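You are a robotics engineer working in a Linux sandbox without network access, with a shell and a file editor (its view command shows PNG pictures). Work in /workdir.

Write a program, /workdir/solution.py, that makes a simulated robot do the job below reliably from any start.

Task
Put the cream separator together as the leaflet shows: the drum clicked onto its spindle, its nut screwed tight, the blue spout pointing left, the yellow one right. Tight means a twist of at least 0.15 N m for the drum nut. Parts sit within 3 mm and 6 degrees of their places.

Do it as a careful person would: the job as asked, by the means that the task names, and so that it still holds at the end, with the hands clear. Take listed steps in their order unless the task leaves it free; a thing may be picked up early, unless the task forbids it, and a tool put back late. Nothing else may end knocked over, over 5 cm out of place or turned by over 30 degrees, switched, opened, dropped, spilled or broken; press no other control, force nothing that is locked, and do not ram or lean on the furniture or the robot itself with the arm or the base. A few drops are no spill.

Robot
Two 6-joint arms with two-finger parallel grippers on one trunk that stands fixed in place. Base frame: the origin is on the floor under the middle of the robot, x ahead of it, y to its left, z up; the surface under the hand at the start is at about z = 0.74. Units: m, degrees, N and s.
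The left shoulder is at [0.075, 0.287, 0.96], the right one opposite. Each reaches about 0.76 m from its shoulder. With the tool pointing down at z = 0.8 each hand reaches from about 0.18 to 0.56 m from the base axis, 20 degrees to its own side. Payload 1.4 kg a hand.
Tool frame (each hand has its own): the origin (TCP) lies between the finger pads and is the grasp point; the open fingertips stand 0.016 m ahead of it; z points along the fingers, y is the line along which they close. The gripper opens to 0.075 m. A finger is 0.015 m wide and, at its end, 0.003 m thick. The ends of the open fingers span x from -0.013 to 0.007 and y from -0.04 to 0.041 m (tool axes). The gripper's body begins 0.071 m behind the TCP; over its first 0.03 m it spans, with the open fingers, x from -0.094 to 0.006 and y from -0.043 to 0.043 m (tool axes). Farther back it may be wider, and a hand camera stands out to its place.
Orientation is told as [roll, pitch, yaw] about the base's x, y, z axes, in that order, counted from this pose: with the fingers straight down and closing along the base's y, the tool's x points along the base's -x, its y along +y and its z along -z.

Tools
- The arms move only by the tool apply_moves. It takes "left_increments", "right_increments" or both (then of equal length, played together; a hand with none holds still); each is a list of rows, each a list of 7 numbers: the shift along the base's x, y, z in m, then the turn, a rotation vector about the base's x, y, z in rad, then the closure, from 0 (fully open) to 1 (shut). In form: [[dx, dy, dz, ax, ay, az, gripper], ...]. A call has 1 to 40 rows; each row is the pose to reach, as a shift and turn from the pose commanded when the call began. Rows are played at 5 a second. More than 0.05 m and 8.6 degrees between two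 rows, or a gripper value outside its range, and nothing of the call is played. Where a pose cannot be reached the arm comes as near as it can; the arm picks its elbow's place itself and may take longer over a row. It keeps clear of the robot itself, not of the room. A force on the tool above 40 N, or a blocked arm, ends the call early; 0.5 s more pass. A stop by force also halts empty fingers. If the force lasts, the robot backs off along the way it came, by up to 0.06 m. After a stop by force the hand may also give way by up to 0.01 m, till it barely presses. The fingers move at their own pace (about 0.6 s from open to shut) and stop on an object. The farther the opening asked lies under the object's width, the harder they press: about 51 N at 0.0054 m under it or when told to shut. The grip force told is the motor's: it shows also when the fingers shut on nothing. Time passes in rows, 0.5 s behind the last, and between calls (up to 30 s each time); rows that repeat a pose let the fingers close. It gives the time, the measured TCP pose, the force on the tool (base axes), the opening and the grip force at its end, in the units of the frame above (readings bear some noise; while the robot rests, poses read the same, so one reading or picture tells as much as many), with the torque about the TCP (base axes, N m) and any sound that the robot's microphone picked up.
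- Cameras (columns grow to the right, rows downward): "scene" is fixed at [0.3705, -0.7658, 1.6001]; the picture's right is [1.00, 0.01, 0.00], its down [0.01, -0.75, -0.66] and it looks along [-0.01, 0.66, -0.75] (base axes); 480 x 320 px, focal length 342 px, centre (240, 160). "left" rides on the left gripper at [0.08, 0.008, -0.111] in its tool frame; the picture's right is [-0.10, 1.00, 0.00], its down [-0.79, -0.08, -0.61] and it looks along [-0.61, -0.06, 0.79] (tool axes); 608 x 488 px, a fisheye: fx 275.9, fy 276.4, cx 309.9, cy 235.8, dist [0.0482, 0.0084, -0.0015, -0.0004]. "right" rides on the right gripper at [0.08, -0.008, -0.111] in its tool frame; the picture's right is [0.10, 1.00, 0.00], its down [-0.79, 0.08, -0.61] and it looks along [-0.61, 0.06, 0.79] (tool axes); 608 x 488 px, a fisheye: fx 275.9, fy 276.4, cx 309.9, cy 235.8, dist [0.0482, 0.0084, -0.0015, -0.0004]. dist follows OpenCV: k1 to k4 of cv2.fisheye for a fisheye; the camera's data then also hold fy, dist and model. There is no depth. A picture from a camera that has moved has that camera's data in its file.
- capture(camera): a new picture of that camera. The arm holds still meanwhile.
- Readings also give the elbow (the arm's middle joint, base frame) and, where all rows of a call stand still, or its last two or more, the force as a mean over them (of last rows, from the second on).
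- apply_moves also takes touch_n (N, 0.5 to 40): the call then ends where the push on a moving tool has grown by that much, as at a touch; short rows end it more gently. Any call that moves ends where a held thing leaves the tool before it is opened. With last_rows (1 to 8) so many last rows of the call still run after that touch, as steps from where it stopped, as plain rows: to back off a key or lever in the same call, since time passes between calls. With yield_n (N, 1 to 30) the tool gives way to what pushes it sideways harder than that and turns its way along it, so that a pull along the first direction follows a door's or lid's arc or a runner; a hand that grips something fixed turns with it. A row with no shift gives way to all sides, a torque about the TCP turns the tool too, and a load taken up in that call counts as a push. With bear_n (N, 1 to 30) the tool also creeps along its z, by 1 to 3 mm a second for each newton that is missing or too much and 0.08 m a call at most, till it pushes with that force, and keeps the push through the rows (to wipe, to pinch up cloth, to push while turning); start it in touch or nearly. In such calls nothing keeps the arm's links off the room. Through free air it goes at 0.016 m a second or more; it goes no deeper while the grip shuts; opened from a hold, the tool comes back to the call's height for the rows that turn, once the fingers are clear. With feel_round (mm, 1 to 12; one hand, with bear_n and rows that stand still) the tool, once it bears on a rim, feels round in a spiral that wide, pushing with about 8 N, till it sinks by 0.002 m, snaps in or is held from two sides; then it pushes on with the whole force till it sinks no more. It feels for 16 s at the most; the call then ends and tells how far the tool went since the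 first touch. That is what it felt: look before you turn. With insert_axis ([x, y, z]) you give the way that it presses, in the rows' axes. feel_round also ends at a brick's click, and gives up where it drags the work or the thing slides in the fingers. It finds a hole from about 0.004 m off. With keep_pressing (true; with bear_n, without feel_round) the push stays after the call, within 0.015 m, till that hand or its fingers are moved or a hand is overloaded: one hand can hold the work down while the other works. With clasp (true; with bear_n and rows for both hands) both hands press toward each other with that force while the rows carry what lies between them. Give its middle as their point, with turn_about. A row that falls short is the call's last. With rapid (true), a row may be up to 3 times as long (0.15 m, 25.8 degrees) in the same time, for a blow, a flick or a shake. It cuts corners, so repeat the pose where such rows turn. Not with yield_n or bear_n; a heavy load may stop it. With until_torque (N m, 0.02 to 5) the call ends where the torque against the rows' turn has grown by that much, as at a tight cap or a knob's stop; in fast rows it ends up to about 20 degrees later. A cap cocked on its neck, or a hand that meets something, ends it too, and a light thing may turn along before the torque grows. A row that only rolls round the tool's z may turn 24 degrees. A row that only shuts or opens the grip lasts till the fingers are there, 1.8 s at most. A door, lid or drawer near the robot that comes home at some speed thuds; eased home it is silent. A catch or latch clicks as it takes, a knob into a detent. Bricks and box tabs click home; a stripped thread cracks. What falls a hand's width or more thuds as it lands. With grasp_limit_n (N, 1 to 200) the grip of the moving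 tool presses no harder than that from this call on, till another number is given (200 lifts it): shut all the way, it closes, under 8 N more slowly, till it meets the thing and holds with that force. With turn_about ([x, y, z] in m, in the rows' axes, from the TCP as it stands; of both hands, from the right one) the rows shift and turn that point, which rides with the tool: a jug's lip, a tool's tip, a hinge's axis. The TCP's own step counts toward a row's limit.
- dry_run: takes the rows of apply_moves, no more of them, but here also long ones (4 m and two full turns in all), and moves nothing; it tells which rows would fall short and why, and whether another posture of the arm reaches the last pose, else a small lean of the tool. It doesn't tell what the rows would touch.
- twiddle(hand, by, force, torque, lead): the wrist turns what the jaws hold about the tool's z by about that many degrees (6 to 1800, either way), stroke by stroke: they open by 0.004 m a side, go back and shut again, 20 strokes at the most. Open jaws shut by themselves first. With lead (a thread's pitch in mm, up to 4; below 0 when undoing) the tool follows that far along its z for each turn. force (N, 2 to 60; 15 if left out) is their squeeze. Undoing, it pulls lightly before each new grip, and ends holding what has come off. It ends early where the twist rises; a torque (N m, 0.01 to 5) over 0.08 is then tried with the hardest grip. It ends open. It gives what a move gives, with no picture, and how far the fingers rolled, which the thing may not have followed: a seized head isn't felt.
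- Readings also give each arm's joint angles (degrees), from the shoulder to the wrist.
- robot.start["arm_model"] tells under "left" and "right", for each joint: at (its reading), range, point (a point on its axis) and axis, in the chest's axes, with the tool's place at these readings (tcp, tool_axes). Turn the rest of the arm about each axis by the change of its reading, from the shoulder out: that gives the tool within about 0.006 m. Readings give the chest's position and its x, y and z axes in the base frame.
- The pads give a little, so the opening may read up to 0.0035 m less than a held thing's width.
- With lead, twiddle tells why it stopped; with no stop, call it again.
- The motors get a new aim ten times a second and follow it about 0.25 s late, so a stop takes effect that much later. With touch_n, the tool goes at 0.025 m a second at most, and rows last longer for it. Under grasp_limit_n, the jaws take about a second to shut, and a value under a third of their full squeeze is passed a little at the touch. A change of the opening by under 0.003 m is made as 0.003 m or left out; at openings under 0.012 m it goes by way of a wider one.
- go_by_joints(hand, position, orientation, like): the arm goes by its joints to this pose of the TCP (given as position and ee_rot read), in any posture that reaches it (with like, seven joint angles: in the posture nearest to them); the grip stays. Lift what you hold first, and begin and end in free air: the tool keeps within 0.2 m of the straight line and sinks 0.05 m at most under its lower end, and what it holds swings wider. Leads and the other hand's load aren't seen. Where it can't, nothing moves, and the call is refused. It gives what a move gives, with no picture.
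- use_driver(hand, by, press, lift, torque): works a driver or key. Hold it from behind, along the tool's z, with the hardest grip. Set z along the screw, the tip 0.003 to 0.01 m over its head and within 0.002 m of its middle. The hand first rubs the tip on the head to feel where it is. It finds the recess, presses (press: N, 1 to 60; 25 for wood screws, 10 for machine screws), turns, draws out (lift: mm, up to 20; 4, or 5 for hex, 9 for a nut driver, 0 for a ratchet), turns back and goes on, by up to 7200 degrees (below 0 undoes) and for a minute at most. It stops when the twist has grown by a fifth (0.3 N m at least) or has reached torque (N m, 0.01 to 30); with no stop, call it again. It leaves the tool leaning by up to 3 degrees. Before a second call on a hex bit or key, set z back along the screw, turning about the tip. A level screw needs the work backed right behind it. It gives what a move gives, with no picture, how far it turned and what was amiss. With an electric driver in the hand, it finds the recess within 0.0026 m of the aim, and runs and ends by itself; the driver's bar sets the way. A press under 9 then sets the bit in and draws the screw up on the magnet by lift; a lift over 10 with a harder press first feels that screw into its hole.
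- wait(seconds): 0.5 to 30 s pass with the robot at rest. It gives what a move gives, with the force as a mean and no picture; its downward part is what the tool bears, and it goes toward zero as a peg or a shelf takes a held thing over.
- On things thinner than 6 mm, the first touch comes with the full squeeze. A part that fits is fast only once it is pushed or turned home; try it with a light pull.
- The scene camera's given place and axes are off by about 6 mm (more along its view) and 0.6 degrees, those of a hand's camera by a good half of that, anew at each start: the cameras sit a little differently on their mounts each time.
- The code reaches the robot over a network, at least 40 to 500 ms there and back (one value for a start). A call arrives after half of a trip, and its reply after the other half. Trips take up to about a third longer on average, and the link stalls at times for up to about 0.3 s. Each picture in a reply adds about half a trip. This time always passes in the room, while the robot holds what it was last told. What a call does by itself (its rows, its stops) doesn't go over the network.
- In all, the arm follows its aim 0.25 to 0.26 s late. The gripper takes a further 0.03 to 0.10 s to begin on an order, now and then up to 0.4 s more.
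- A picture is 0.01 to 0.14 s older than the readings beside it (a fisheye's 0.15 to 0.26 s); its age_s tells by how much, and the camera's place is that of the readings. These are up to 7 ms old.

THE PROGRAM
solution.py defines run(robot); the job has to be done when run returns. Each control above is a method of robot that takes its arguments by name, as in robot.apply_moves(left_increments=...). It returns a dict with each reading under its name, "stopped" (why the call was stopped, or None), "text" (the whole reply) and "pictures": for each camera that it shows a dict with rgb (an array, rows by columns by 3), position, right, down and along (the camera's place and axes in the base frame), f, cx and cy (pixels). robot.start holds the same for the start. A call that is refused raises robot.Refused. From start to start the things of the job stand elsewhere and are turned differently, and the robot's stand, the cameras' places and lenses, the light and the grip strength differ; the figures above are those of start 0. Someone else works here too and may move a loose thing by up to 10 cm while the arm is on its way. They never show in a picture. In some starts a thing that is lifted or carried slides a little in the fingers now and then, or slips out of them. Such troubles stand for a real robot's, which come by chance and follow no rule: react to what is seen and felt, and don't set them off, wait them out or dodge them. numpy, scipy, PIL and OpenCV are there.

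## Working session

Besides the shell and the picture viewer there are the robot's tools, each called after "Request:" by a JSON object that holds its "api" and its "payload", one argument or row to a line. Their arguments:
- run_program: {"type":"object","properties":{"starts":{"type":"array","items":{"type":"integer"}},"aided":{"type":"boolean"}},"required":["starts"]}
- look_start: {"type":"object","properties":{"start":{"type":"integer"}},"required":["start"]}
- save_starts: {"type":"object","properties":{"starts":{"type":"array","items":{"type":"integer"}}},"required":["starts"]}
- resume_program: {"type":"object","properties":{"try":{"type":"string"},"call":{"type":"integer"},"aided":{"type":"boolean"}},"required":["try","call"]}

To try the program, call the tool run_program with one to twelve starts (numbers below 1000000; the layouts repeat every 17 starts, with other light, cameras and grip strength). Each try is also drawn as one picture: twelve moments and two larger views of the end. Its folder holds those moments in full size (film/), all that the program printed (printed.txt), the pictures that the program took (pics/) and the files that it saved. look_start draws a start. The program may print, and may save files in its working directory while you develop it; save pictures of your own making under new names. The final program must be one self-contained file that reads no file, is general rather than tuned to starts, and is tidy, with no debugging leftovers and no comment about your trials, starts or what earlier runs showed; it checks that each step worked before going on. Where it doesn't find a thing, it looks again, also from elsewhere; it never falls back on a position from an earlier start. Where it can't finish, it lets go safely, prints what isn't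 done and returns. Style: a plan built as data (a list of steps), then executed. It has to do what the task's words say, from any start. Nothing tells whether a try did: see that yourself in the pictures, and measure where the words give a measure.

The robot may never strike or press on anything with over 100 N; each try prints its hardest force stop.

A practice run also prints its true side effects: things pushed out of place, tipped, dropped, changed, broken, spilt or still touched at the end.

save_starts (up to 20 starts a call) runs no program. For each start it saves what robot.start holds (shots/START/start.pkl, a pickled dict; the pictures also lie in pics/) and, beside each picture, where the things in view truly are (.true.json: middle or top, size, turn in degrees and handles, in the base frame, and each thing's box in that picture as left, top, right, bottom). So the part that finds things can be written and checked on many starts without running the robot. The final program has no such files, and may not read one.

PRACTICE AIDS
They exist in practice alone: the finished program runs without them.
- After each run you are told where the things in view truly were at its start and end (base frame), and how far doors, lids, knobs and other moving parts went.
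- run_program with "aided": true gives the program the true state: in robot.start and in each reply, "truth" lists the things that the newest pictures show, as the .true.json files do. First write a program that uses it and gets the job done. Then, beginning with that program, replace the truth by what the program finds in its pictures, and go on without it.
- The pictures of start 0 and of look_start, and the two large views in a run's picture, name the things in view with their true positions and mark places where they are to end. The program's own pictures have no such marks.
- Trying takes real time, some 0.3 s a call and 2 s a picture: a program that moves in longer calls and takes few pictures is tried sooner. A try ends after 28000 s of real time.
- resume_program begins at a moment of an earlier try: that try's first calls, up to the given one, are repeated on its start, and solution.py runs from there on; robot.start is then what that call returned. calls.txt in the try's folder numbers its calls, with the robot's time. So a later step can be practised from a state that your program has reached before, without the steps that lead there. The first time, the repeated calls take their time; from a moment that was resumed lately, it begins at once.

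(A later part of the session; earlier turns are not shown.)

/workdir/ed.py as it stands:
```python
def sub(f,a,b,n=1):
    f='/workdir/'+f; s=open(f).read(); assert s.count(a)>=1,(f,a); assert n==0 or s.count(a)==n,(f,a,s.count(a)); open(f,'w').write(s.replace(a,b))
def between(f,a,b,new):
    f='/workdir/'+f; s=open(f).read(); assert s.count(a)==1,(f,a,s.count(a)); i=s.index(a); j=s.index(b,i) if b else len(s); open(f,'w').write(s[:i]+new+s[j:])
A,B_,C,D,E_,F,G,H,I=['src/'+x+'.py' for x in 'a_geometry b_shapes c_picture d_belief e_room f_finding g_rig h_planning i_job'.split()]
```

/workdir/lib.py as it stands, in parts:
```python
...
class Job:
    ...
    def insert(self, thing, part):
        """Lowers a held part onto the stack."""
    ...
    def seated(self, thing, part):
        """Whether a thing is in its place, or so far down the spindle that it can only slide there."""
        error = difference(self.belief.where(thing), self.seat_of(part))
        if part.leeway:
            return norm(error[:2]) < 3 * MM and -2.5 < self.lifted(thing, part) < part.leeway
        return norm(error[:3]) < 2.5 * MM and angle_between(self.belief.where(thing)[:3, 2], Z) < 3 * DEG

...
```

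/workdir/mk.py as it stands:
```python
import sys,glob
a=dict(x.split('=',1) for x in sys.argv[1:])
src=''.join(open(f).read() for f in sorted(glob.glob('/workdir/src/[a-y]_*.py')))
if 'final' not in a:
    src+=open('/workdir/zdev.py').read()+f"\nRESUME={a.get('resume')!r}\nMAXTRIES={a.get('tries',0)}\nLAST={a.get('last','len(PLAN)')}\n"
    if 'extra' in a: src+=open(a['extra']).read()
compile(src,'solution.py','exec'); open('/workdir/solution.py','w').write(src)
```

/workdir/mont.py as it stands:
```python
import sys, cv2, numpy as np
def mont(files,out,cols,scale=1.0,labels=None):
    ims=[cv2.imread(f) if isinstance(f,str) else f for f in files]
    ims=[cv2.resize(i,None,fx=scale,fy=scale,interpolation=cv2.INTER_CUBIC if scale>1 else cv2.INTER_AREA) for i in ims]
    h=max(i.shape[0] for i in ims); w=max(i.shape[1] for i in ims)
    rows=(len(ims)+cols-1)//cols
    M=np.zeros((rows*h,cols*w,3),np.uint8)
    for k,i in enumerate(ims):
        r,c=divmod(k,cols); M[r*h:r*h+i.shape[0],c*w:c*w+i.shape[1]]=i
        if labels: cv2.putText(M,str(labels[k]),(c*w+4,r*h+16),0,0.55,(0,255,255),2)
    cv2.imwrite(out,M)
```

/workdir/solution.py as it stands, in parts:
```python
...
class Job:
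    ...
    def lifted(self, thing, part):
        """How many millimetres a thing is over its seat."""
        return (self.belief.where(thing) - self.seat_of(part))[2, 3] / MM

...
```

```bash
cd /workdir && cmp solution.py final_063.py; sed -n 1,62p runs/066_start81/trace.txt | cut -c1-220; sed -n 100,114p runs/065_start81/trace.txt | cut -c1-220
```

```text
[297 658] TAKE cone disc right cost0.5 w56 tilt30 h10 [ 433.2 -209.8  772.3] [ 14.2  27.  126.5  -3.2  92.3   3.5] 
[303 681] look r base.58 disc.61 top.49  | disc [  34.1 -340.8   21.6] tilt[0.  0.2] yaw0
[305 684] look r base.63 disc.62  | disc [  34.  -340.7   21.6] tilt[0.  0.1] yaw0
[306 687]   short of grasp cone disc [-0.3 -0.4 -0.5]
[307 690]   grip 0->55.1 14.1N limit14
[308 691]   grip 0->54.6 52.1N limit200
[310 694] look r base.57 disc.61  | disc [  33.6 -340.7   56.1] tilt[1.1 0. ] yaw0
[313 698] look r base.58 disc.69  | disc [  33.  -310.5  115.1] tilt[1.3 0.3] yaw0
[316 702] look r base.58 disc.64 top.50  | disc [  33.9 -337.8   63.4] tilt[-0.1  0.1] yaw0
[318 707]   move 4.0 err [-0.4  0.2  1.3] [  33.3 -340.    20.9] tilt[-0.1  0. ] yaw0 F [-2.2 -0.5  0.6]
[321 712] look r base.59 disc.67  | disc [  32.3 -339.7   21.8] tilt[-0.3 -0. ] yaw0
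[322 712] PUTBACK None [ 436.4 -207.8  762.1] [ 438.  -208.8  761.9] []
[322 712] TAKE cone disc right cost0.4 w56 tilt30 h9 [ 431.6 -208.6  771. ] [ 14.4  26.9 127.4  -4.4  92.2   3.6] 
[326 722] look r base.57 disc.65  | disc [  32.4 -339.8   21.8] tilt[-0.4 -0.1] yaw0
[328 726] look r base.59 disc.63  | disc [  32.4 -339.7   21.7] tilt[-0.3 -0.2] yaw0
[330 730]   short of grasp cone disc [0.5 0.1 0.3]
[331 733]   grip 0->55.3 8.5N limit14
[332 734]   grip 0->54.7 50.8N limit200
[334 737] look r base.58 disc.58  | disc [  34.3 -339.    58.5] tilt[ 1.  -1.4] yaw1
[336 743]   move 35.0 err [ 0.6  1.5 -0.6] [  0.3   1.7 187.1] tilt[ 0.2 -0.2] yaw40 F [3.  4.8 2. ]
[337 743] look r base.61 crea.43 disc.64 <disc0.27> | disc [ -0.3   1.6 187.2] tilt[ 0.3 -0.4] yaw40
[338 746]   move 12.0 err [-0.1 -0.5 -0.2] [ -0.3  -0.5 168.7] tilt[-0.1 -0.1] yaw40 F [0.9 1.7 0.2]
[339 746] look r base.60 skim.49 crea.47 disc.65 <disc0.16> | disc [ -0.4  -0.3 168.3] tilt[ 0.1 -0.1] yaw40
[340 748]   move 4.0 err [1.  1.2 0.6] [  1.5   1.6 169.6] tilt[-0.4 -0.6] yaw40 F [2.3 3.5 0.7]
[341 750]   move 4.0 err [-0.1  0.7  0.1] [ -0.    1.4 169.1] tilt[-0.1 -0.4] yaw40 F [-1.9 -1.3 -2.5]
[342 751]   move 4.0 err [-0.7 -1.  -0.6] [ -0.1  -0.9 168.3] tilt[0.1 0.1] yaw40 F [-0.1  0.8 -0.8]
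[343 753]   move 4.0 err [-0.9  0.7 -1.2] [ -2.2  -1.2 152.7] tilt[1.1 1.4] yaw40 F [-2.1 -4.5 -2.1]
[344 755]   move 4.0 err [-1.9 -0.8 -0.6] [ -1.5  -1.1 153. ] tilt[1.  1.2] yaw40 F [-0.8 -3.2 -0.6]
[345 757]   move 4.0 err [-0.4  0.3  0.3] [ -0.2   0.5 154.1] tilt[0.7 0.8] yaw40 F [-0.7 -1.  -0.3]
[346 759]   move 4.0 err [-0.1  1.4  0. ] [ -1.6   0.5 139.5] tilt[1.5 2.1] yaw40 F [-3.  -6.3 -2. ]
[347 762]   move 12.0 err [1.5 0.6 3. ] [  1.4   0.7 123.4] tilt[0.  0.1] yaw40 F [3.7 4.6 1.7]
[350 767] look r base.60 cham.47 disc.30!  | disc [ -0.   -0.  119.3] tilt[-0.  0.] yaw40
[350 767] PRINT cone disc: the cone disc is not where it was
[350 767] SEARCH cone disc
[356 785] look l base.79  | base [0. 0. 0.] tilt[ 0. -0.] yaw0
[360 791] look l base.75  | base [0. 0. 0.] tilt[ 0. -0.] yaw0
[364 798] look l base.75  | base [0. 0. 0.] tilt[ 0. -0.] yaw0
[364 798]   guesses 0.15 3 0.52 [404.2 132.  859.2] [0.  0.1] ; 0.49 [404.1 132.  859.2] [0.  0.1] ; 0.46 [404.1 132.  862.2] [0.  0.1] ; 0.42 [404.1 132.  865.2] [0.  0.1]
[364 798]   found [  0.6  -0.2 115.7] tilt[-1.5  2. ] yaw40
[364 798] TAKE cone disc left cost0.1 w56 tilt10 h9 [402.5 133.3 864.2] [25.6 26.2 98.1 43.4 88.  -4.3] 
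[368 812] look l base.75 disc.62  | disc [  1.    0.1 114.8] tilt[-1.6  1.8] yaw40
[370 816] look l base.75 disc.68  | disc [  1.1  -0.1 114.3] tilt[-1.4  1.6] yaw40
[373 824]   short of grasp cone disc [ 1.7 -2.3 10. ]
[373 824] PRINT cone disc: the hand does not get down to the cone disc
[374 826] TAKE cone disc left cost0.3 w56 tilt10 h10 [402.5 132.3 864.4] [24.7 26.5 97.6 44.9 93.3 24.8] 
[378 838] look l base.73 disc.57  | disc [  1.    0.1 114.4] tilt[-1.3  1.5] yaw40
[380 841] look l base.75 disc.41!  | disc [  1.    0.1 114.4] tilt[-1.3  1.5] yaw40
[380 841]   short of grasp cone disc [-1.9 -0.3 17.2]
[380 841] PRINT cone disc: the cone disc is not where it was
[381 844] SEARCH cone disc
[386 852] look l base.76  | base [0. 0. 0.] tilt[ 0. -0.] yaw0
[390 858] look l base.76  | base [0. 0. 0.] tilt[ 0. -0.] yaw0
[396 874] look r base.61 skim.48 crea.39 cham.43  | base [0. 0. 0.] tilt[ 0. -0.] yaw0
[396 874]   guesses 0.15 3 0.47 [404.1 132.1 859.2] [0.  0.1] ; 0.44 [404.1 132.1 862.2] [0.  0.1] ; 0.39 [404.1 132.1 865.2] [0.  0.1]
[396 874]   found [ -0.1   0.1 116.6] tilt[-0.2  0.1] yaw1
[396 874] TAKE cone disc left cost0.1 w56 tilt10 h9 [402.7 134.2 865.3] [ 26.9  27.8  95.3  48.2  84.6 -31.9] 
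[402 898] look l base.75 disc.54  | disc [  0.4   0.7 115.9] tilt[-0.4  0.2] yaw1
[404 902] look l base.75 disc.59  | disc [  0.4   0.6 115.4] tilt[-0.4  0.4] yaw0
[407 908]   short of grasp cone disc [-0.  -0.4  2.3]
[408 911]   grip 0->55.6 11.3N limit14
[409 912]   grip 0->55.0 49.8N limit200
[410 915] NOTE stopped in row 6 (left hand): the held thing left the tool; the commanded pose is now the measured one
[280 628]   grip 0->55.0 13.6N limit14
[281 630]   grip 0->54.6 50.1N limit200
[283 632] look l disc.63  | disc [-161.9 -170.1   38.2] tilt[0.1 1.8] yaw-0
[285 638]   move 35.0 err [0.6 0.8 2.3] [  1.4   1.5 189.8] tilt[-0.3 -0. ] yaw60 F [ 1.6 -0.6  0.4]
[286 638] look l base.74 disc.72  | disc [  1.2   1.4 189.8] tilt[-0.  -0.2] yaw61
[287 642]   move 12.0 err [ 0.1 -0.1  1. ] [  0.2   0.3 170.1] tilt[0.1 0.1] yaw60 F [-1.7  0.  -0.2]
[288 642] look l base.75 disc.72  | disc [  0.4   0.8 170.2] tilt[0.  0.1] yaw60
[289 644]   move 4.0 err [0.  0.5 0.2] [  0.8   0.  170.4] tilt[0.  0.6] yaw60 F [-1.  -0.2  0.4]
[290 646]   move 4.0 err [-0.2 -0.6  1.2] [ -1.9   0.2 155.1] tilt[ 2.3 -0.6] yaw60 F [ 1.3 -0.5 -0.5]
[291 648]   move 4.0 err [ 0.3  0.1 -0.1] [  1.    0.  154.9] tilt[ 1.7 -0.5] yaw60 F [ 2.5 -1.5  1. ]
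[292 650]   move 4.0 err [ 0.6 -1.1 -0.4] [ -1.2   0.1 139. ] tilt[ 3.7 -1.4] yaw60 F [-0.7  0.5 -0.7]
[293 653]   move 12.0 err [ 0.3 -0.3  0.6] [  0.3  -0.1 117.4] tilt[0.1 0. ] yaw60 F [ 2.2 -1.   0.3]
[296 658] look l base.75 disc.65  | disc [  0.5  -0.6 116.6] tilt[-1.2  1.1] yaw60
[297 658] TRUTH [('cone disc', [0.406, 0.13, 0.856], -36.0, 0, [0.847, 0.865]), ('cone disc', [0.405, 0.13, 0.86], 74.0, 0, [0.851, 0.869]), ('cone disc', [0.405, 0.13, 0.867], 34.0, 0, [0.858, 0.876]), ('cone disc', [0.
[297 658] CHECKPOINT 5 call 297
```

View /workdir/runs/066_start81/film.png

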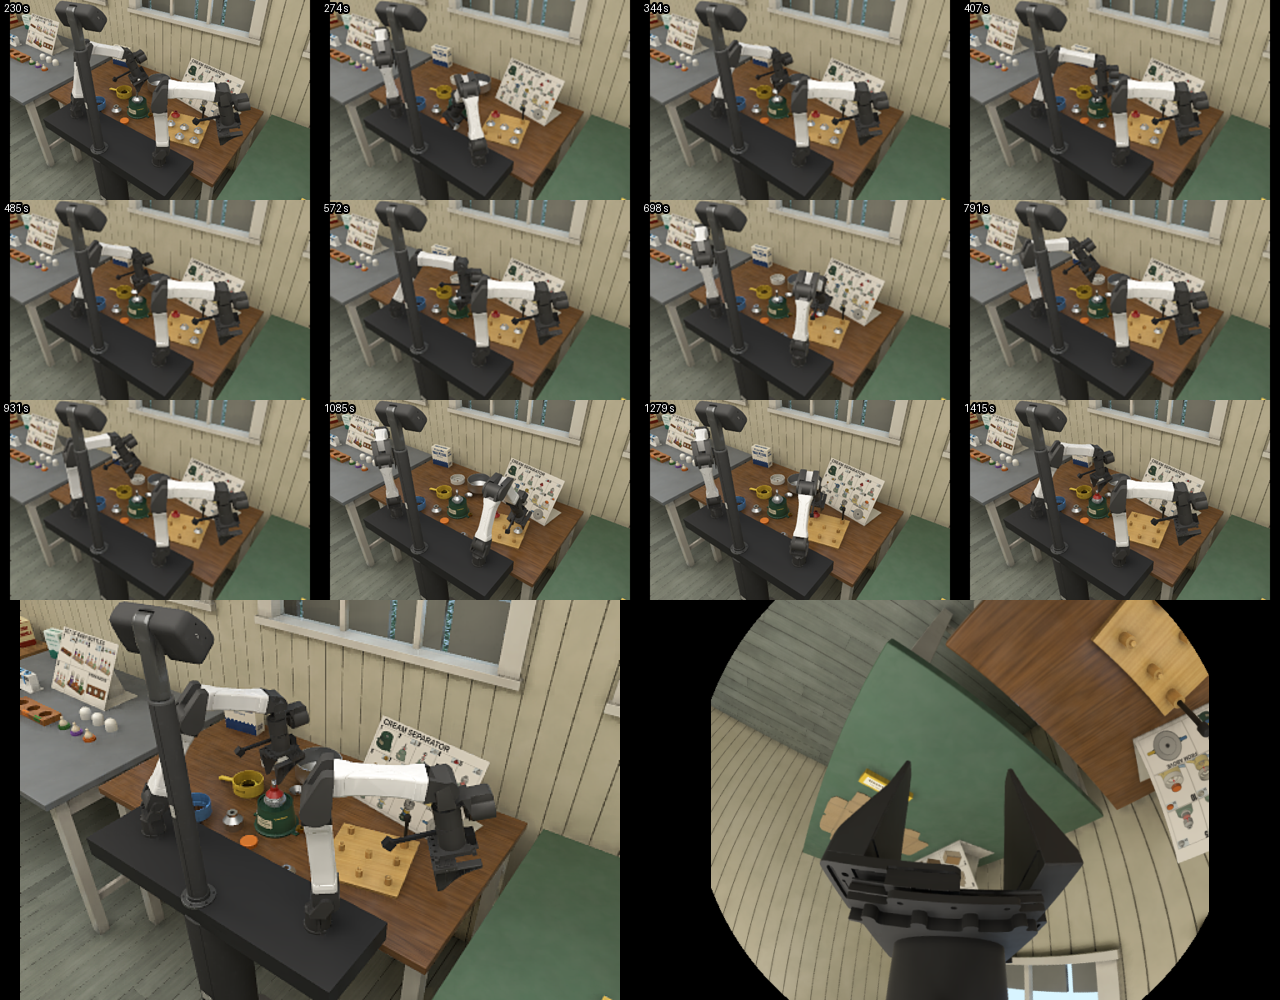

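```bash
cd /workdir && python3 sh.py 065 296 raw && cp v/a.png v/b.png && ls runs/066_start81/look*.pkl | tail -3 && python3 sh.py 066 337 339 350 356 370 469 521 658 raw
```

```text
runs/066_start81/look0645.pkl
runs/066_start81/look0647.pkl
runs/066_start81/look0657.pklTraceback (most recent call last):
  File "/workdir/sh.py", line 7, in <module>
    d=pickle.load(open(f'{run}/look{n:04}.pkl','rb')); im=cv2.imdecode(d['jpg'],1); o=d['pose'][:3,3]; R=d['pose'][:3,:3]
                  ~~~~^^^^^^^^^^^^^^^^^^^^^^^^^^^^^^
FileNotFoundError: [Errno 2] No such file or directory: '/workdir/runs/066_start81/look0469.pkl'
```

View /workdir/v/a.png

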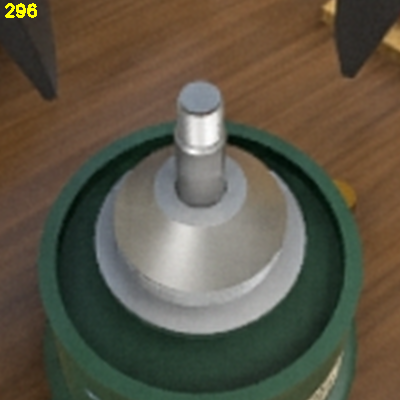

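```bash
cd /workdir && python3 sh.py 066 337 339 350 356 370 468 521 657 raw; sed -n 63,215p runs/066_start81/trace.txt | grep -v "move" | cut -c1-170
```

```text
[411 916] PRINT cone disc: the left arm was stopped: stopped in row 6 (left hand): the held thing left the tool; the commanded pose is now the measured one
[413 920] SEARCH cone disc
[417 926] look l base.78  | base [0. 0. 0.] tilt[ 0. -0.] yaw0
[421 932] look l base.73  | base [0. 0. 0.] tilt[ 0. -0.] yaw0
[425 939] look l base.75  | base [0. 0. 0.] tilt[ 0. -0.] yaw0
[425 939]   guesses 0.15 3 0.45 [404.  132.  859.3] [0.  0.1] ; 0.44 [404.  132.  862.3] [0.  0.1] ; 0.40 [404.  132.  865.3] [0.  0.1] ; 0.40 [404.  132.  868.3] [0.  0.
[429 948] look l base.75  | base [0. 0. 0.] tilt[ 0. -0.] yaw0
[433 955] look l base.77  | base [0. 0. 0.] tilt[ 0. -0.] yaw0
[439 971] look r base.58 skim.47 crea.39 cham.44  | base [0. 0. 0.] tilt[ 0. -0.] yaw0
[439 971]   guesses 0.03 3 0.47 [404.  132.  859.3] [0.  0.1] ; 0.43 [404.  132.  859.3] [0.  0.1] ; 0.42 [404.  132.  862.3] [0.  0.1] ; 0.38 [404.  132.  865.3] [0.  0.
[439 971]   found [  0.7  -0.6 114.6] tilt[0.1 1.3] yaw1
[439 971] TAKE cone disc left cost0.2 w56 tilt10 h10 [402.9 130.  864.8] [23.8 27.8 95.3 52.1 97.7 64.4] 
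[445 993] look l base.72 disc.44  | disc [  0.   -0.2 114.7] tilt[0.1 0.6] yaw2
[447 996] look l base.72 disc.44  | disc [ -0.1  -0.2 114.9] tilt[0.1 0.2] yaw2
[448 999]   short of grasp cone disc [ 0.1 -0.6 -0.4]
[449 1002]   grip 0->54.8 14.5N limit14
[450 1003]   grip 0->54.4 50.8N limit200
[452 1006] look l base.68 disc.75  | disc [  4.2  -0.7 186.7] tilt[-2.  -0.8] yaw1
[455 1013] look l base.72 disc.79  | disc [  0.9   0.  189.4] tilt[-0.7 -0. ] yaw-100
[457 1016] look l base.74 disc.76  | disc [ -0.4   0.3 168.2] tilt[-0.1 -0.1] yaw-100
[468 1036] look l base.75 disc.51  | disc [ -0.5   1.  117.8] tilt[-1.1  1. ] yaw-100
[469 1036] TRUTH []
[469 1036] TAKE cone disc right cost0.4 w56 tilt30 h9 [ 454.5 -294.7  771. ] [  1.   28.7 124.1  -2.9  90.7   0.6] 
[475 1054] look r disc.67 stop.48  | disc [  55.2 -426.3   21.6] tilt[-0.1  0.2] yaw0
[477 1058] look r disc.66  | disc [  55.2 -426.3   21.6] tilt[-0.1  0.2] yaw0
[478 1061]   short of grasp cone disc [-0.9 -0.1 -0.3]
[479 1063]   grip 0->54.6 14.8N limit14
[480 1065]   grip 0->54.2 51.2N limit200
[482 1067] look r disc.59 top.49  | disc [  54.7 -424.5   53.5] tilt[ 1.  -0.4] yaw0
[485 1071] look r base.60 disc.66  | disc [  53.9 -396.   110.6] tilt[0.8 0.3] yaw-0
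[488 1075] look r disc.57 top.49  | disc [  56.8 -424.    63.7] tilt[-0.5  0.4] yaw-0
[493 1085] look r disc.67 top.46  | disc [  55.2 -423.4   21.9] tilt[-0.6 -0.2] yaw0
[494 1085] PUTBACK None [ 459.6 -291.7  762.4] [ 459.3 -294.5  762.1] []
[494 1085] TAKE cone disc right cost0.4 w56 tilt30 h9 [ 454.7 -292.6  771.3] [ -0.2  28.7 124.3  -3.1  84.7  -9. ] 
[498 1093] look r base.63 crea.42 disc.64  | disc [  55.2 -423.5   21.8] tilt[-0.6 -0.1] yaw0
[500 1096] look r base.70 crea.44 disc.64 top.49  | disc [  55.4 -423.6   21.6] tilt[-0.5 -0.1] yaw0
[503 1103]   short of grasp cone disc [-0.4  0.5 -1. ]
[504 1105]   grip 0->55.0 13.6N limit14
[505 1106]   grip 0->54.6 50.7N limit200
[507 1109] look r base.70 crea.44 disc.64 top.47  | disc [  55.1 -424.8   57.6] tilt[ 1.1 -2.6] yaw1
[510 1116] look r base.65 skim.49 crea.44 disc.65 <disc0.00> | disc [  2.    0.2 186.4] tilt[ 0.3 -0.2] yaw50
[512 1119] look r base.65 skim.48 crea.49 disc.64 <disc0.00> | disc [  3.    0.8 170.3] tilt[-0.3 -0.4] yaw50
[521 1137] look r base.64 skim.47 crea.43 cham.46 disc.53  | disc [  0.    0.5 118.2] tilt[-0.4 -1.3] yaw50
[521 1137] PRINT cone disc: the cone disc does not sit right
[521 1137] SEARCH cone disc
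[525 1143] look r base.59 skim.46 crea.40 cham.44 <disc0.46> | base [0. 0. 0.] tilt[ 0. -0.] yaw0
[531 1160] look l base.76  | base [0. 0. 0.] tilt[ 0. -0.] yaw0
[535 1166] look l base.75  | base [0. 0. 0.] tilt[ 0. -0.] yaw0
[535 1166]   guesses 0.15 3 0.48 [404.1 132.3 858.2] [-0.3 -1.3] ; 0.47 [404.1 131.8 862.8] [0.  0.1] ; 0.43 [404.1 131.8 865.8] [0.  0.1]
[535 1166]   found [ -0.1  -0.6 117.9] tilt[-0.7  0.5] yaw50
[535 1166] TAKE cone disc left cost0.0 w56 tilt10 h9 [401.9 132.5 866.6] [26.1 27.2 95.9 46.  89.1 -3.8] 
[539 1178] look l base.76 disc.59  | disc [  0.4  -0.5 117.5] tilt[-0.8  1. ] yaw50
[541 1181] look l base.73 disc.60  | disc [  0.4  -0.7 117.3] tilt[-0.7  1.1] yaw50
[543 1186]   short of grasp cone disc [ 1.   0.1 -0.2]
[544 1188]   grip 0->55.4 15.1N limit14
[545 1190]   grip 0->55.0 50.0N limit200
[547 1193] look l base.73 disc.78 <disc0.21> | disc [  1.2  -0.2 187.4] tilt[-6.4  3.3] yaw50
[550 1198] look l base.73 disc.76  | disc [ -1.3   0.1 183.7] tilt[ 0.5 -0.1] yaw70
[552 1200] look l base.72 disc.75  | disc [ -0.7   0.2 168.7] tilt[ 0.3 -0. ] yaw70
[559 1220]   RUB [  0.2  -0.3 138.9] tilt[ 3.1 -1.6] yaw70
[563 1227] look l base.74 disc.57  | disc [ -0.8  -0.1 120.4] tilt[-0.9  0.2] yaw70
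[564 1227] TRUTH []
[564 1227] TAKE top disc right cost0.5 w56 tilt30 h10 [ 496.9 -103.1  772.1] [24.5 42.5 98.1 10.2 91.7  4.1] 
[570 1246] look r base.56 tank.50 crea.48 top.66  | top [  97.3 -233.3   21.4] tilt[ 0.8 -0.2] yaw0
[572 1249] look r base.58 crea.49 top.58  | top [  97.4 -233.4   21.4] tilt[ 0.8 -0.2] yaw0
[574 1254]   short of grasp top disc [0.1 0.1 0.1]
[575 1257]   grip 0->54.8 13.9N limit14
[576 1258]   grip 0->54.4 49.7N limit200
[578 1261] look r base.53 crea.43 top.58  | top [  97.7 -233.7   56.5] tilt[ 1. -0.] yaw1
[581 1265] look r base.62 top.67  | top [  98.  -205.4  116.3] tilt[0.6 0.3] yaw1
[584 1269] look r base.55 crea.42 top.62  | top [  96.5 -231.8   61.7] tilt[ 1.2 -0.2] yaw1
[589 1278] look r base.54 crea.47 top.66  | top [  99.  -232.5   21.4] tilt[ 0.2 -0. ] yaw1
[590 1278] PUTBACK None [ 503.3 -100.7  761.6] [ 501.7 -101.6  761.6] []
[590 1278] TAKE top disc right cost0.5 w56 tilt30 h10 [ 498.8 -102.4  772.1] [24.6 42.6 98.2  9.5 91.8  3.2] 
[594 1287] look r base.57 tank.49 crea.42 top.69  | top [  99.  -232.6   21.4] tilt[0.1 0. ] yaw1
[596 1291] look r base.55 crea.44 top.60  | top [  99.  -232.5   21.3] tilt[0.2 0. ] yaw1
[599 1297]   short of grasp top disc [-0.4  1.3 -0.8]
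[600 1300]   grip 0->54.6 13.1N limit14
[601 1301]   grip 0->54.2 51.1N limit200
[603 1304] look r base.56 tank.50 top.62  | top [  99.5 -231.3   57.6] tilt[ 0.3 -0. ] yaw1
[606 1310] look r base.62 crea.45 top.61  | top [  0.4   3.6 189.7] tilt[-0.2 -0.4] yaw30
[608 1313] look r base.60 skim.49 crea.47 top.63  | top [  0.9   2.  171.4] tilt[-0.4 -0.3] yaw30
[617 1331] look r base.61 skim.50 cham.48 top.54  | top [  0.1  -0.2 122.2] tilt[-1.3 -1.4] yaw31
[617 1331] PRINT top disc: the top disc does not sit right
[617 1331] SEARCH top disc
[623 1348] look l base.76  | base [0. 0. 0.] tilt[ 0. -0.] yaw0
[627 1354] look l base.76  | base [0. 0. 0.] tilt[0. 0.] yaw0
[631 1359] look l base.74  | base [0. 0. 0.] tilt[0. 0.] yaw0
[631 1359]   guesses 0.15 3 0.64 [404.2 131.7 862.3] [-1.2 -1.4] ; 0.60 [404.1 131.9 866.4] [0.  0.1]
[631 1359]   found [  0.6  -0.4 121.7] tilt[-1.1 -0.4] yaw31
[631 1359] TAKE top disc left cost0.0 w56 tilt10 h9 [402.4 132.7 870.4] [26.5 27.  95.3 46.8 90.2 -3. ] 
[635 1375] look l base.76 top.68  | top [  0.4  -0.1 121.5] tilt[-1.1 -0.1] yaw30
[637 1378] look l base.74 top.62  | top [  0.4  -0.2 121.3] tilt[-0.9 -0. ] yaw30
[638 1381]   short of grasp top disc [-0.1  0.8 -0.7]
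[639 1384]   grip 0->55.7 8.8N limit14
[640 1385]   grip 0->55.1 49.8N limit200
[642 1388] look l base.74 top.66  | top [  1.1  -0.2 187.2] tilt[-4.7  1.5] yaw30
[645 1392] look l base.73 top.65  | top [ -0.7  -0.8 187.1] tilt[-0.   0.2] yaw40
[647 1395] look l base.72 top.70  | top [ -1.2  -0.5 169.4] tilt[0.1 0. ] yaw40
[657 1414] look l base.73 top.70  | top [ -0.5   0.7 123.9] tilt[-0.8  0.5] yaw40
[658 1414] TRUTH []
[658 1414] CHECKPOINT 8 call 658
```

View /workdir/v/a.png

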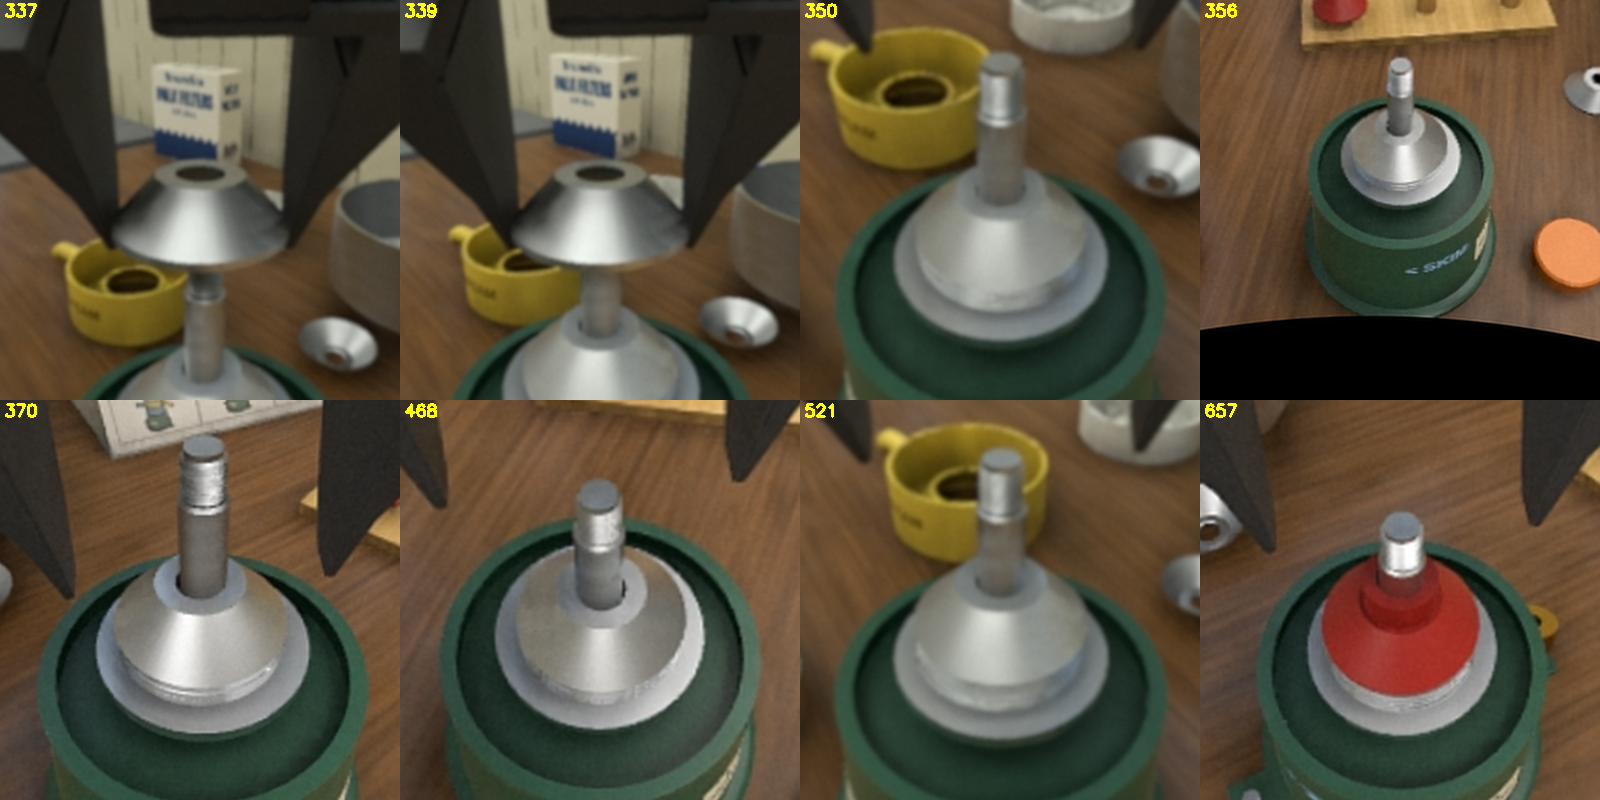

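```bash
cd /workdir && ls runs/066_start81/film runs/065_start81/film && cat > /tmp/m.py <<'E'
import sys,cv2,glob
sys.path.insert(0,'/workdir')
from mont import mont
fs=sorted(glob.glob('/workdir/runs/066_start81/film/*'))[2:8]+sorted(glob.glob('/workdir/runs/065_start81/film/*'))[9:12]
ims=[]
for f in fs:
    im=cv2.imread(f); h,w=im.shape[:2]
    ims.append(cv2.resize(im[int(h*.3):int(h*.72),int(w*.28):int(w*.68)],(560,400),interpolation=cv2.INTER_CUBIC))
mont(ims,'/workdir/v/a.png',3,labels=[f.split('/')[3][:3]+' '+f.split('/')[-1] for f in fs])
E
python3 /tmp/m.py; sed -n '150,160p;222,230p;290,300p' runs/066_start81/calls.txt | tr '\n' ';'; echo; sed -n '150,160p;222,230p;290,300p' runs/065_start81/calls.txt | tr '\n' ';'
```

```text
runs/065_start81/film:
00_0s.png
01_27s.png
02_62s.png
03_98s.png
04_149s.png
05_190s.png
06_231s.png
07_293s.png
08_363s.png
09_460s.png
10_562s.png
11_659s.png

runs/066_start81/film:
00_230s.png
01_274s.png
02_344s.png
03_407s.png
04_485s.png
05_572s.png
06_698s.png
07_791s.png
08_931s.png
09_1085s.png
10_1279s.png
11_1415s.png
150 350.2 s apply_moves;151 351.7 s apply_moves;152 353.2 s apply_moves;153 355.8 s apply_moves;154 358.3 s apply_moves;155 359.6 s apply_moves;156 362.9 s apply_moves;157 363.1 s capture;158 363.6 s capture;159 370.0 s apply_moves;160 370.4 s dry_run;222 495.4 s apply_moves;223 498.6 s apply_moves;224 500.2 s apply_moves;225 503.5 s apply_moves;226 503.7 s capture;227 504.2 s capture;228 510.3 s apply_moves;229 510.8 s dry_run;230 516.5 s apply_moves;290 648.5 s apply_moves;291 650.3 s apply_moves;292 652.8 s apply_moves;293 655.3 s apply_moves;294 657.0 s apply_moves;295 660.4 s apply_moves;296 660.6 s capture;297 661.1 s capture;298 668.9 s apply_moves;299 669.4 s dry_run;300 675.1 s apply_moves;
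150 350.2 s apply_moves;151 351.7 s apply_moves;152 353.2 s apply_moves;153 355.8 s apply_moves;154 358.3 s apply_moves;155 359.6 s apply_moves;156 362.9 s apply_moves;157 363.1 s capture;158 363.6 s capture;159 370.0 s apply_moves;160 370.4 s dry_run;222 495.4 s apply_moves;223 497.9 s apply_moves;224 499.5 s apply_moves;225 502.8 s apply_moves;226 503.0 s capture;227 503.5 s capture;228 509.6 s apply_moves;229 510.1 s dry_run;230 515.8 s apply_moves;290 646.1 s apply_moves;291 647.8 s apply_moves;292 650.3 s apply_moves;293 652.9 s apply_moves;294 654.4 s apply_moves;295 657.7 s apply_moves;296 657.9 s capture;297 658.5 s capture;
```

View /workdir/v/a.png

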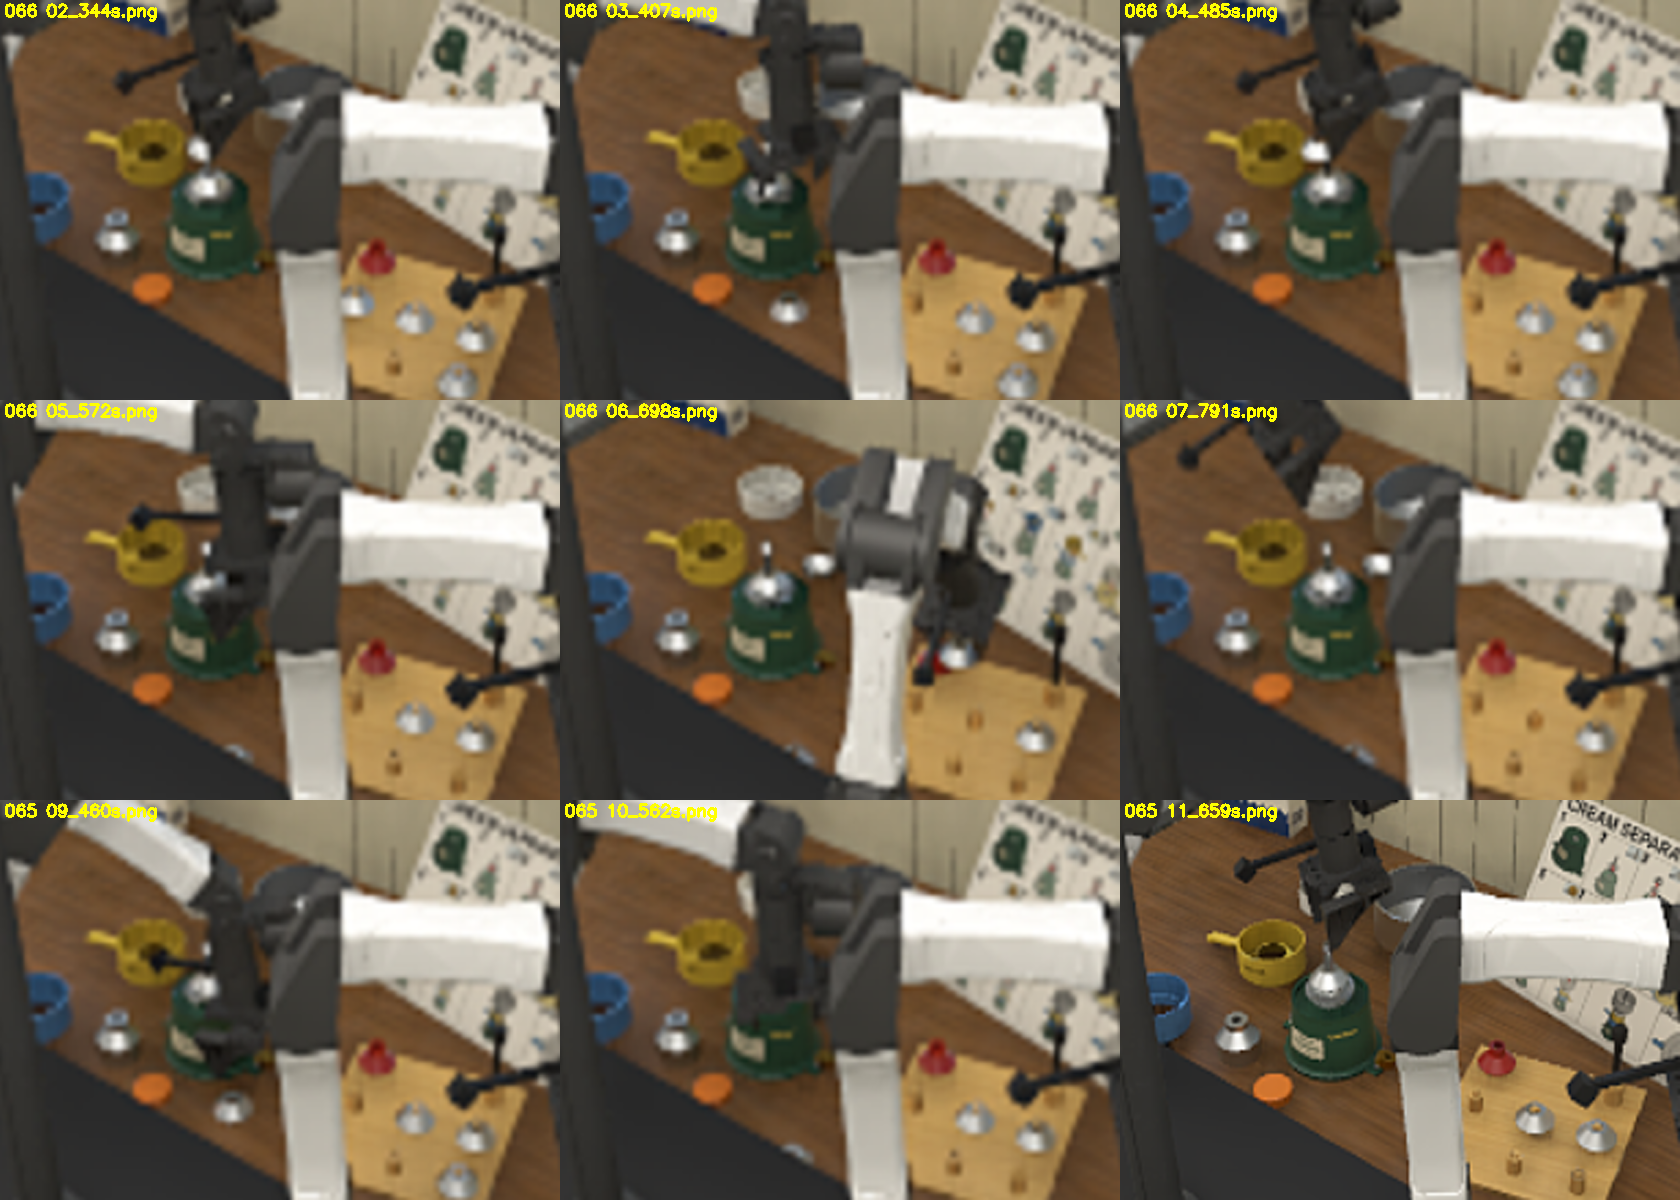

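```bash
cd /workdir && export OMP_NUM_THREADS=1 OPENBLAS_NUM_THREADS=1 && python3 - <<'E'
from ed import *
sub(I,'''-2.5 < self.lifted(thing, part) < part.leeway''','''-part.leeway / 2 < self.lifted(thing, part) < part.leeway''')
E
python3 -c "import dev"; (timeout 500 python3 sim.py 13 2 8 > /tmp/s1.txt 2>&1 & timeout 500 python3 sim.py 5 11 16 > /tmp/s2.txt 2>&1; wait); tail -n 12 /tmp/s1.txt /tmp/s2.txt | cut -c1-220; python3 mk.py final=1 && cp solution.py final_067.py && awk 'length>120' solution.py | wc -l; python3 -m pyflakes solution.py 2>&1 | head; diff final_063.py solution.py | grep -c '^>'
```

```text
==> /tmp/s1.txt <==
13 bott:l0.5 disc:l0.5 disc:r0.6 disc:l0.4 disc:r0.4 disc:r0.5 disc:r0.4 top:r0.5 hood:l0.0 nut:l1.4 skim:l0.3 crea:l0.6 skim:l0.2 crea:l0.1 cham:l1.3 floa:l1.1[-1 pass_gate/insert] tank:l1.2 stop:r0.9 skim:l0.5 crea:r0.
2 bott:r0.5 disc:r0.6 disc:r0.3 disc:r0.6 disc:r0.1 disc:r0.1 disc:r0.1 top:r0.1 hood:r0.1 nut:r0.3 floa:l2.6S(11s) skim:l0.2 crea:l0.4 skim:l0.2 crea:r0.0 cham:l0.6 floa:l0.5 tank:l0.8 stop:r0.5 skim:l0.5 crea:r0.6 skim
8 bott:r4.9S,r2.4,r1.4(10s) disc:r0.4 disc:r0.4 disc:r0.4 disc:r0.4 disc:r0.4 disc:r0.4 top:r0.4 hood:r0.2 nut:r0.7 skim:l0.6 crea:l0.5 skim:l0.2 crea:r0.6 cham:l1.0 floa:r1.0[-1 pass_gate/insert] tank:l1.5 stop:r0.8 ski

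==> /tmp/s2.txt <==
5 bott:l3.1,r0.3 disc:r0.2 disc:r0.2 disc:r0.1 disc:r0.1 disc:r0.1 disc:r0.2 top:r0.1 hood:r0.0 nut:r0.3 skim:l0.2 crea:l0.7 skim:l0.2 crea:r0.2 cham:l0.6 floa:r0.5 tank:l1.1 stop:r0.5 skim:l0.5 crea:r0.5 skim:l0.5 crea:
11 bott:l3.5,r0.3 disc:r0.1 disc:r0.1 disc:r0.1 disc:r0.1 disc:r0.1 disc:r0.2 top:r0.1 hood:r0.0 nut:r0.3 skim:l0.7 crea:l0.9 skim:l0.1 crea:r0.1 cham:l0.6 floa:r1.0 tank:l0.8 stop:r0.5 skim:l0.7 crea:r0.5 skim:l0.7 crea
16 bott:r2.5,l0.3 disc:r0.7 disc:r0.8 disc:r0.8 disc:l0.2 disc:r0.4 disc:r0.5 top:l0.3 hood:l0.1 nut:r0.9 skim:l0.2 crea:l0.4 skim:l0.2 crea:r0.0 cham:l0.6 floa:l0.5 tank:l0.8 stop:r0.9 skim:l0.5 crea:r0.3 skim:l0.5 crea
0
python3.13: No module named pyflakes
28
```

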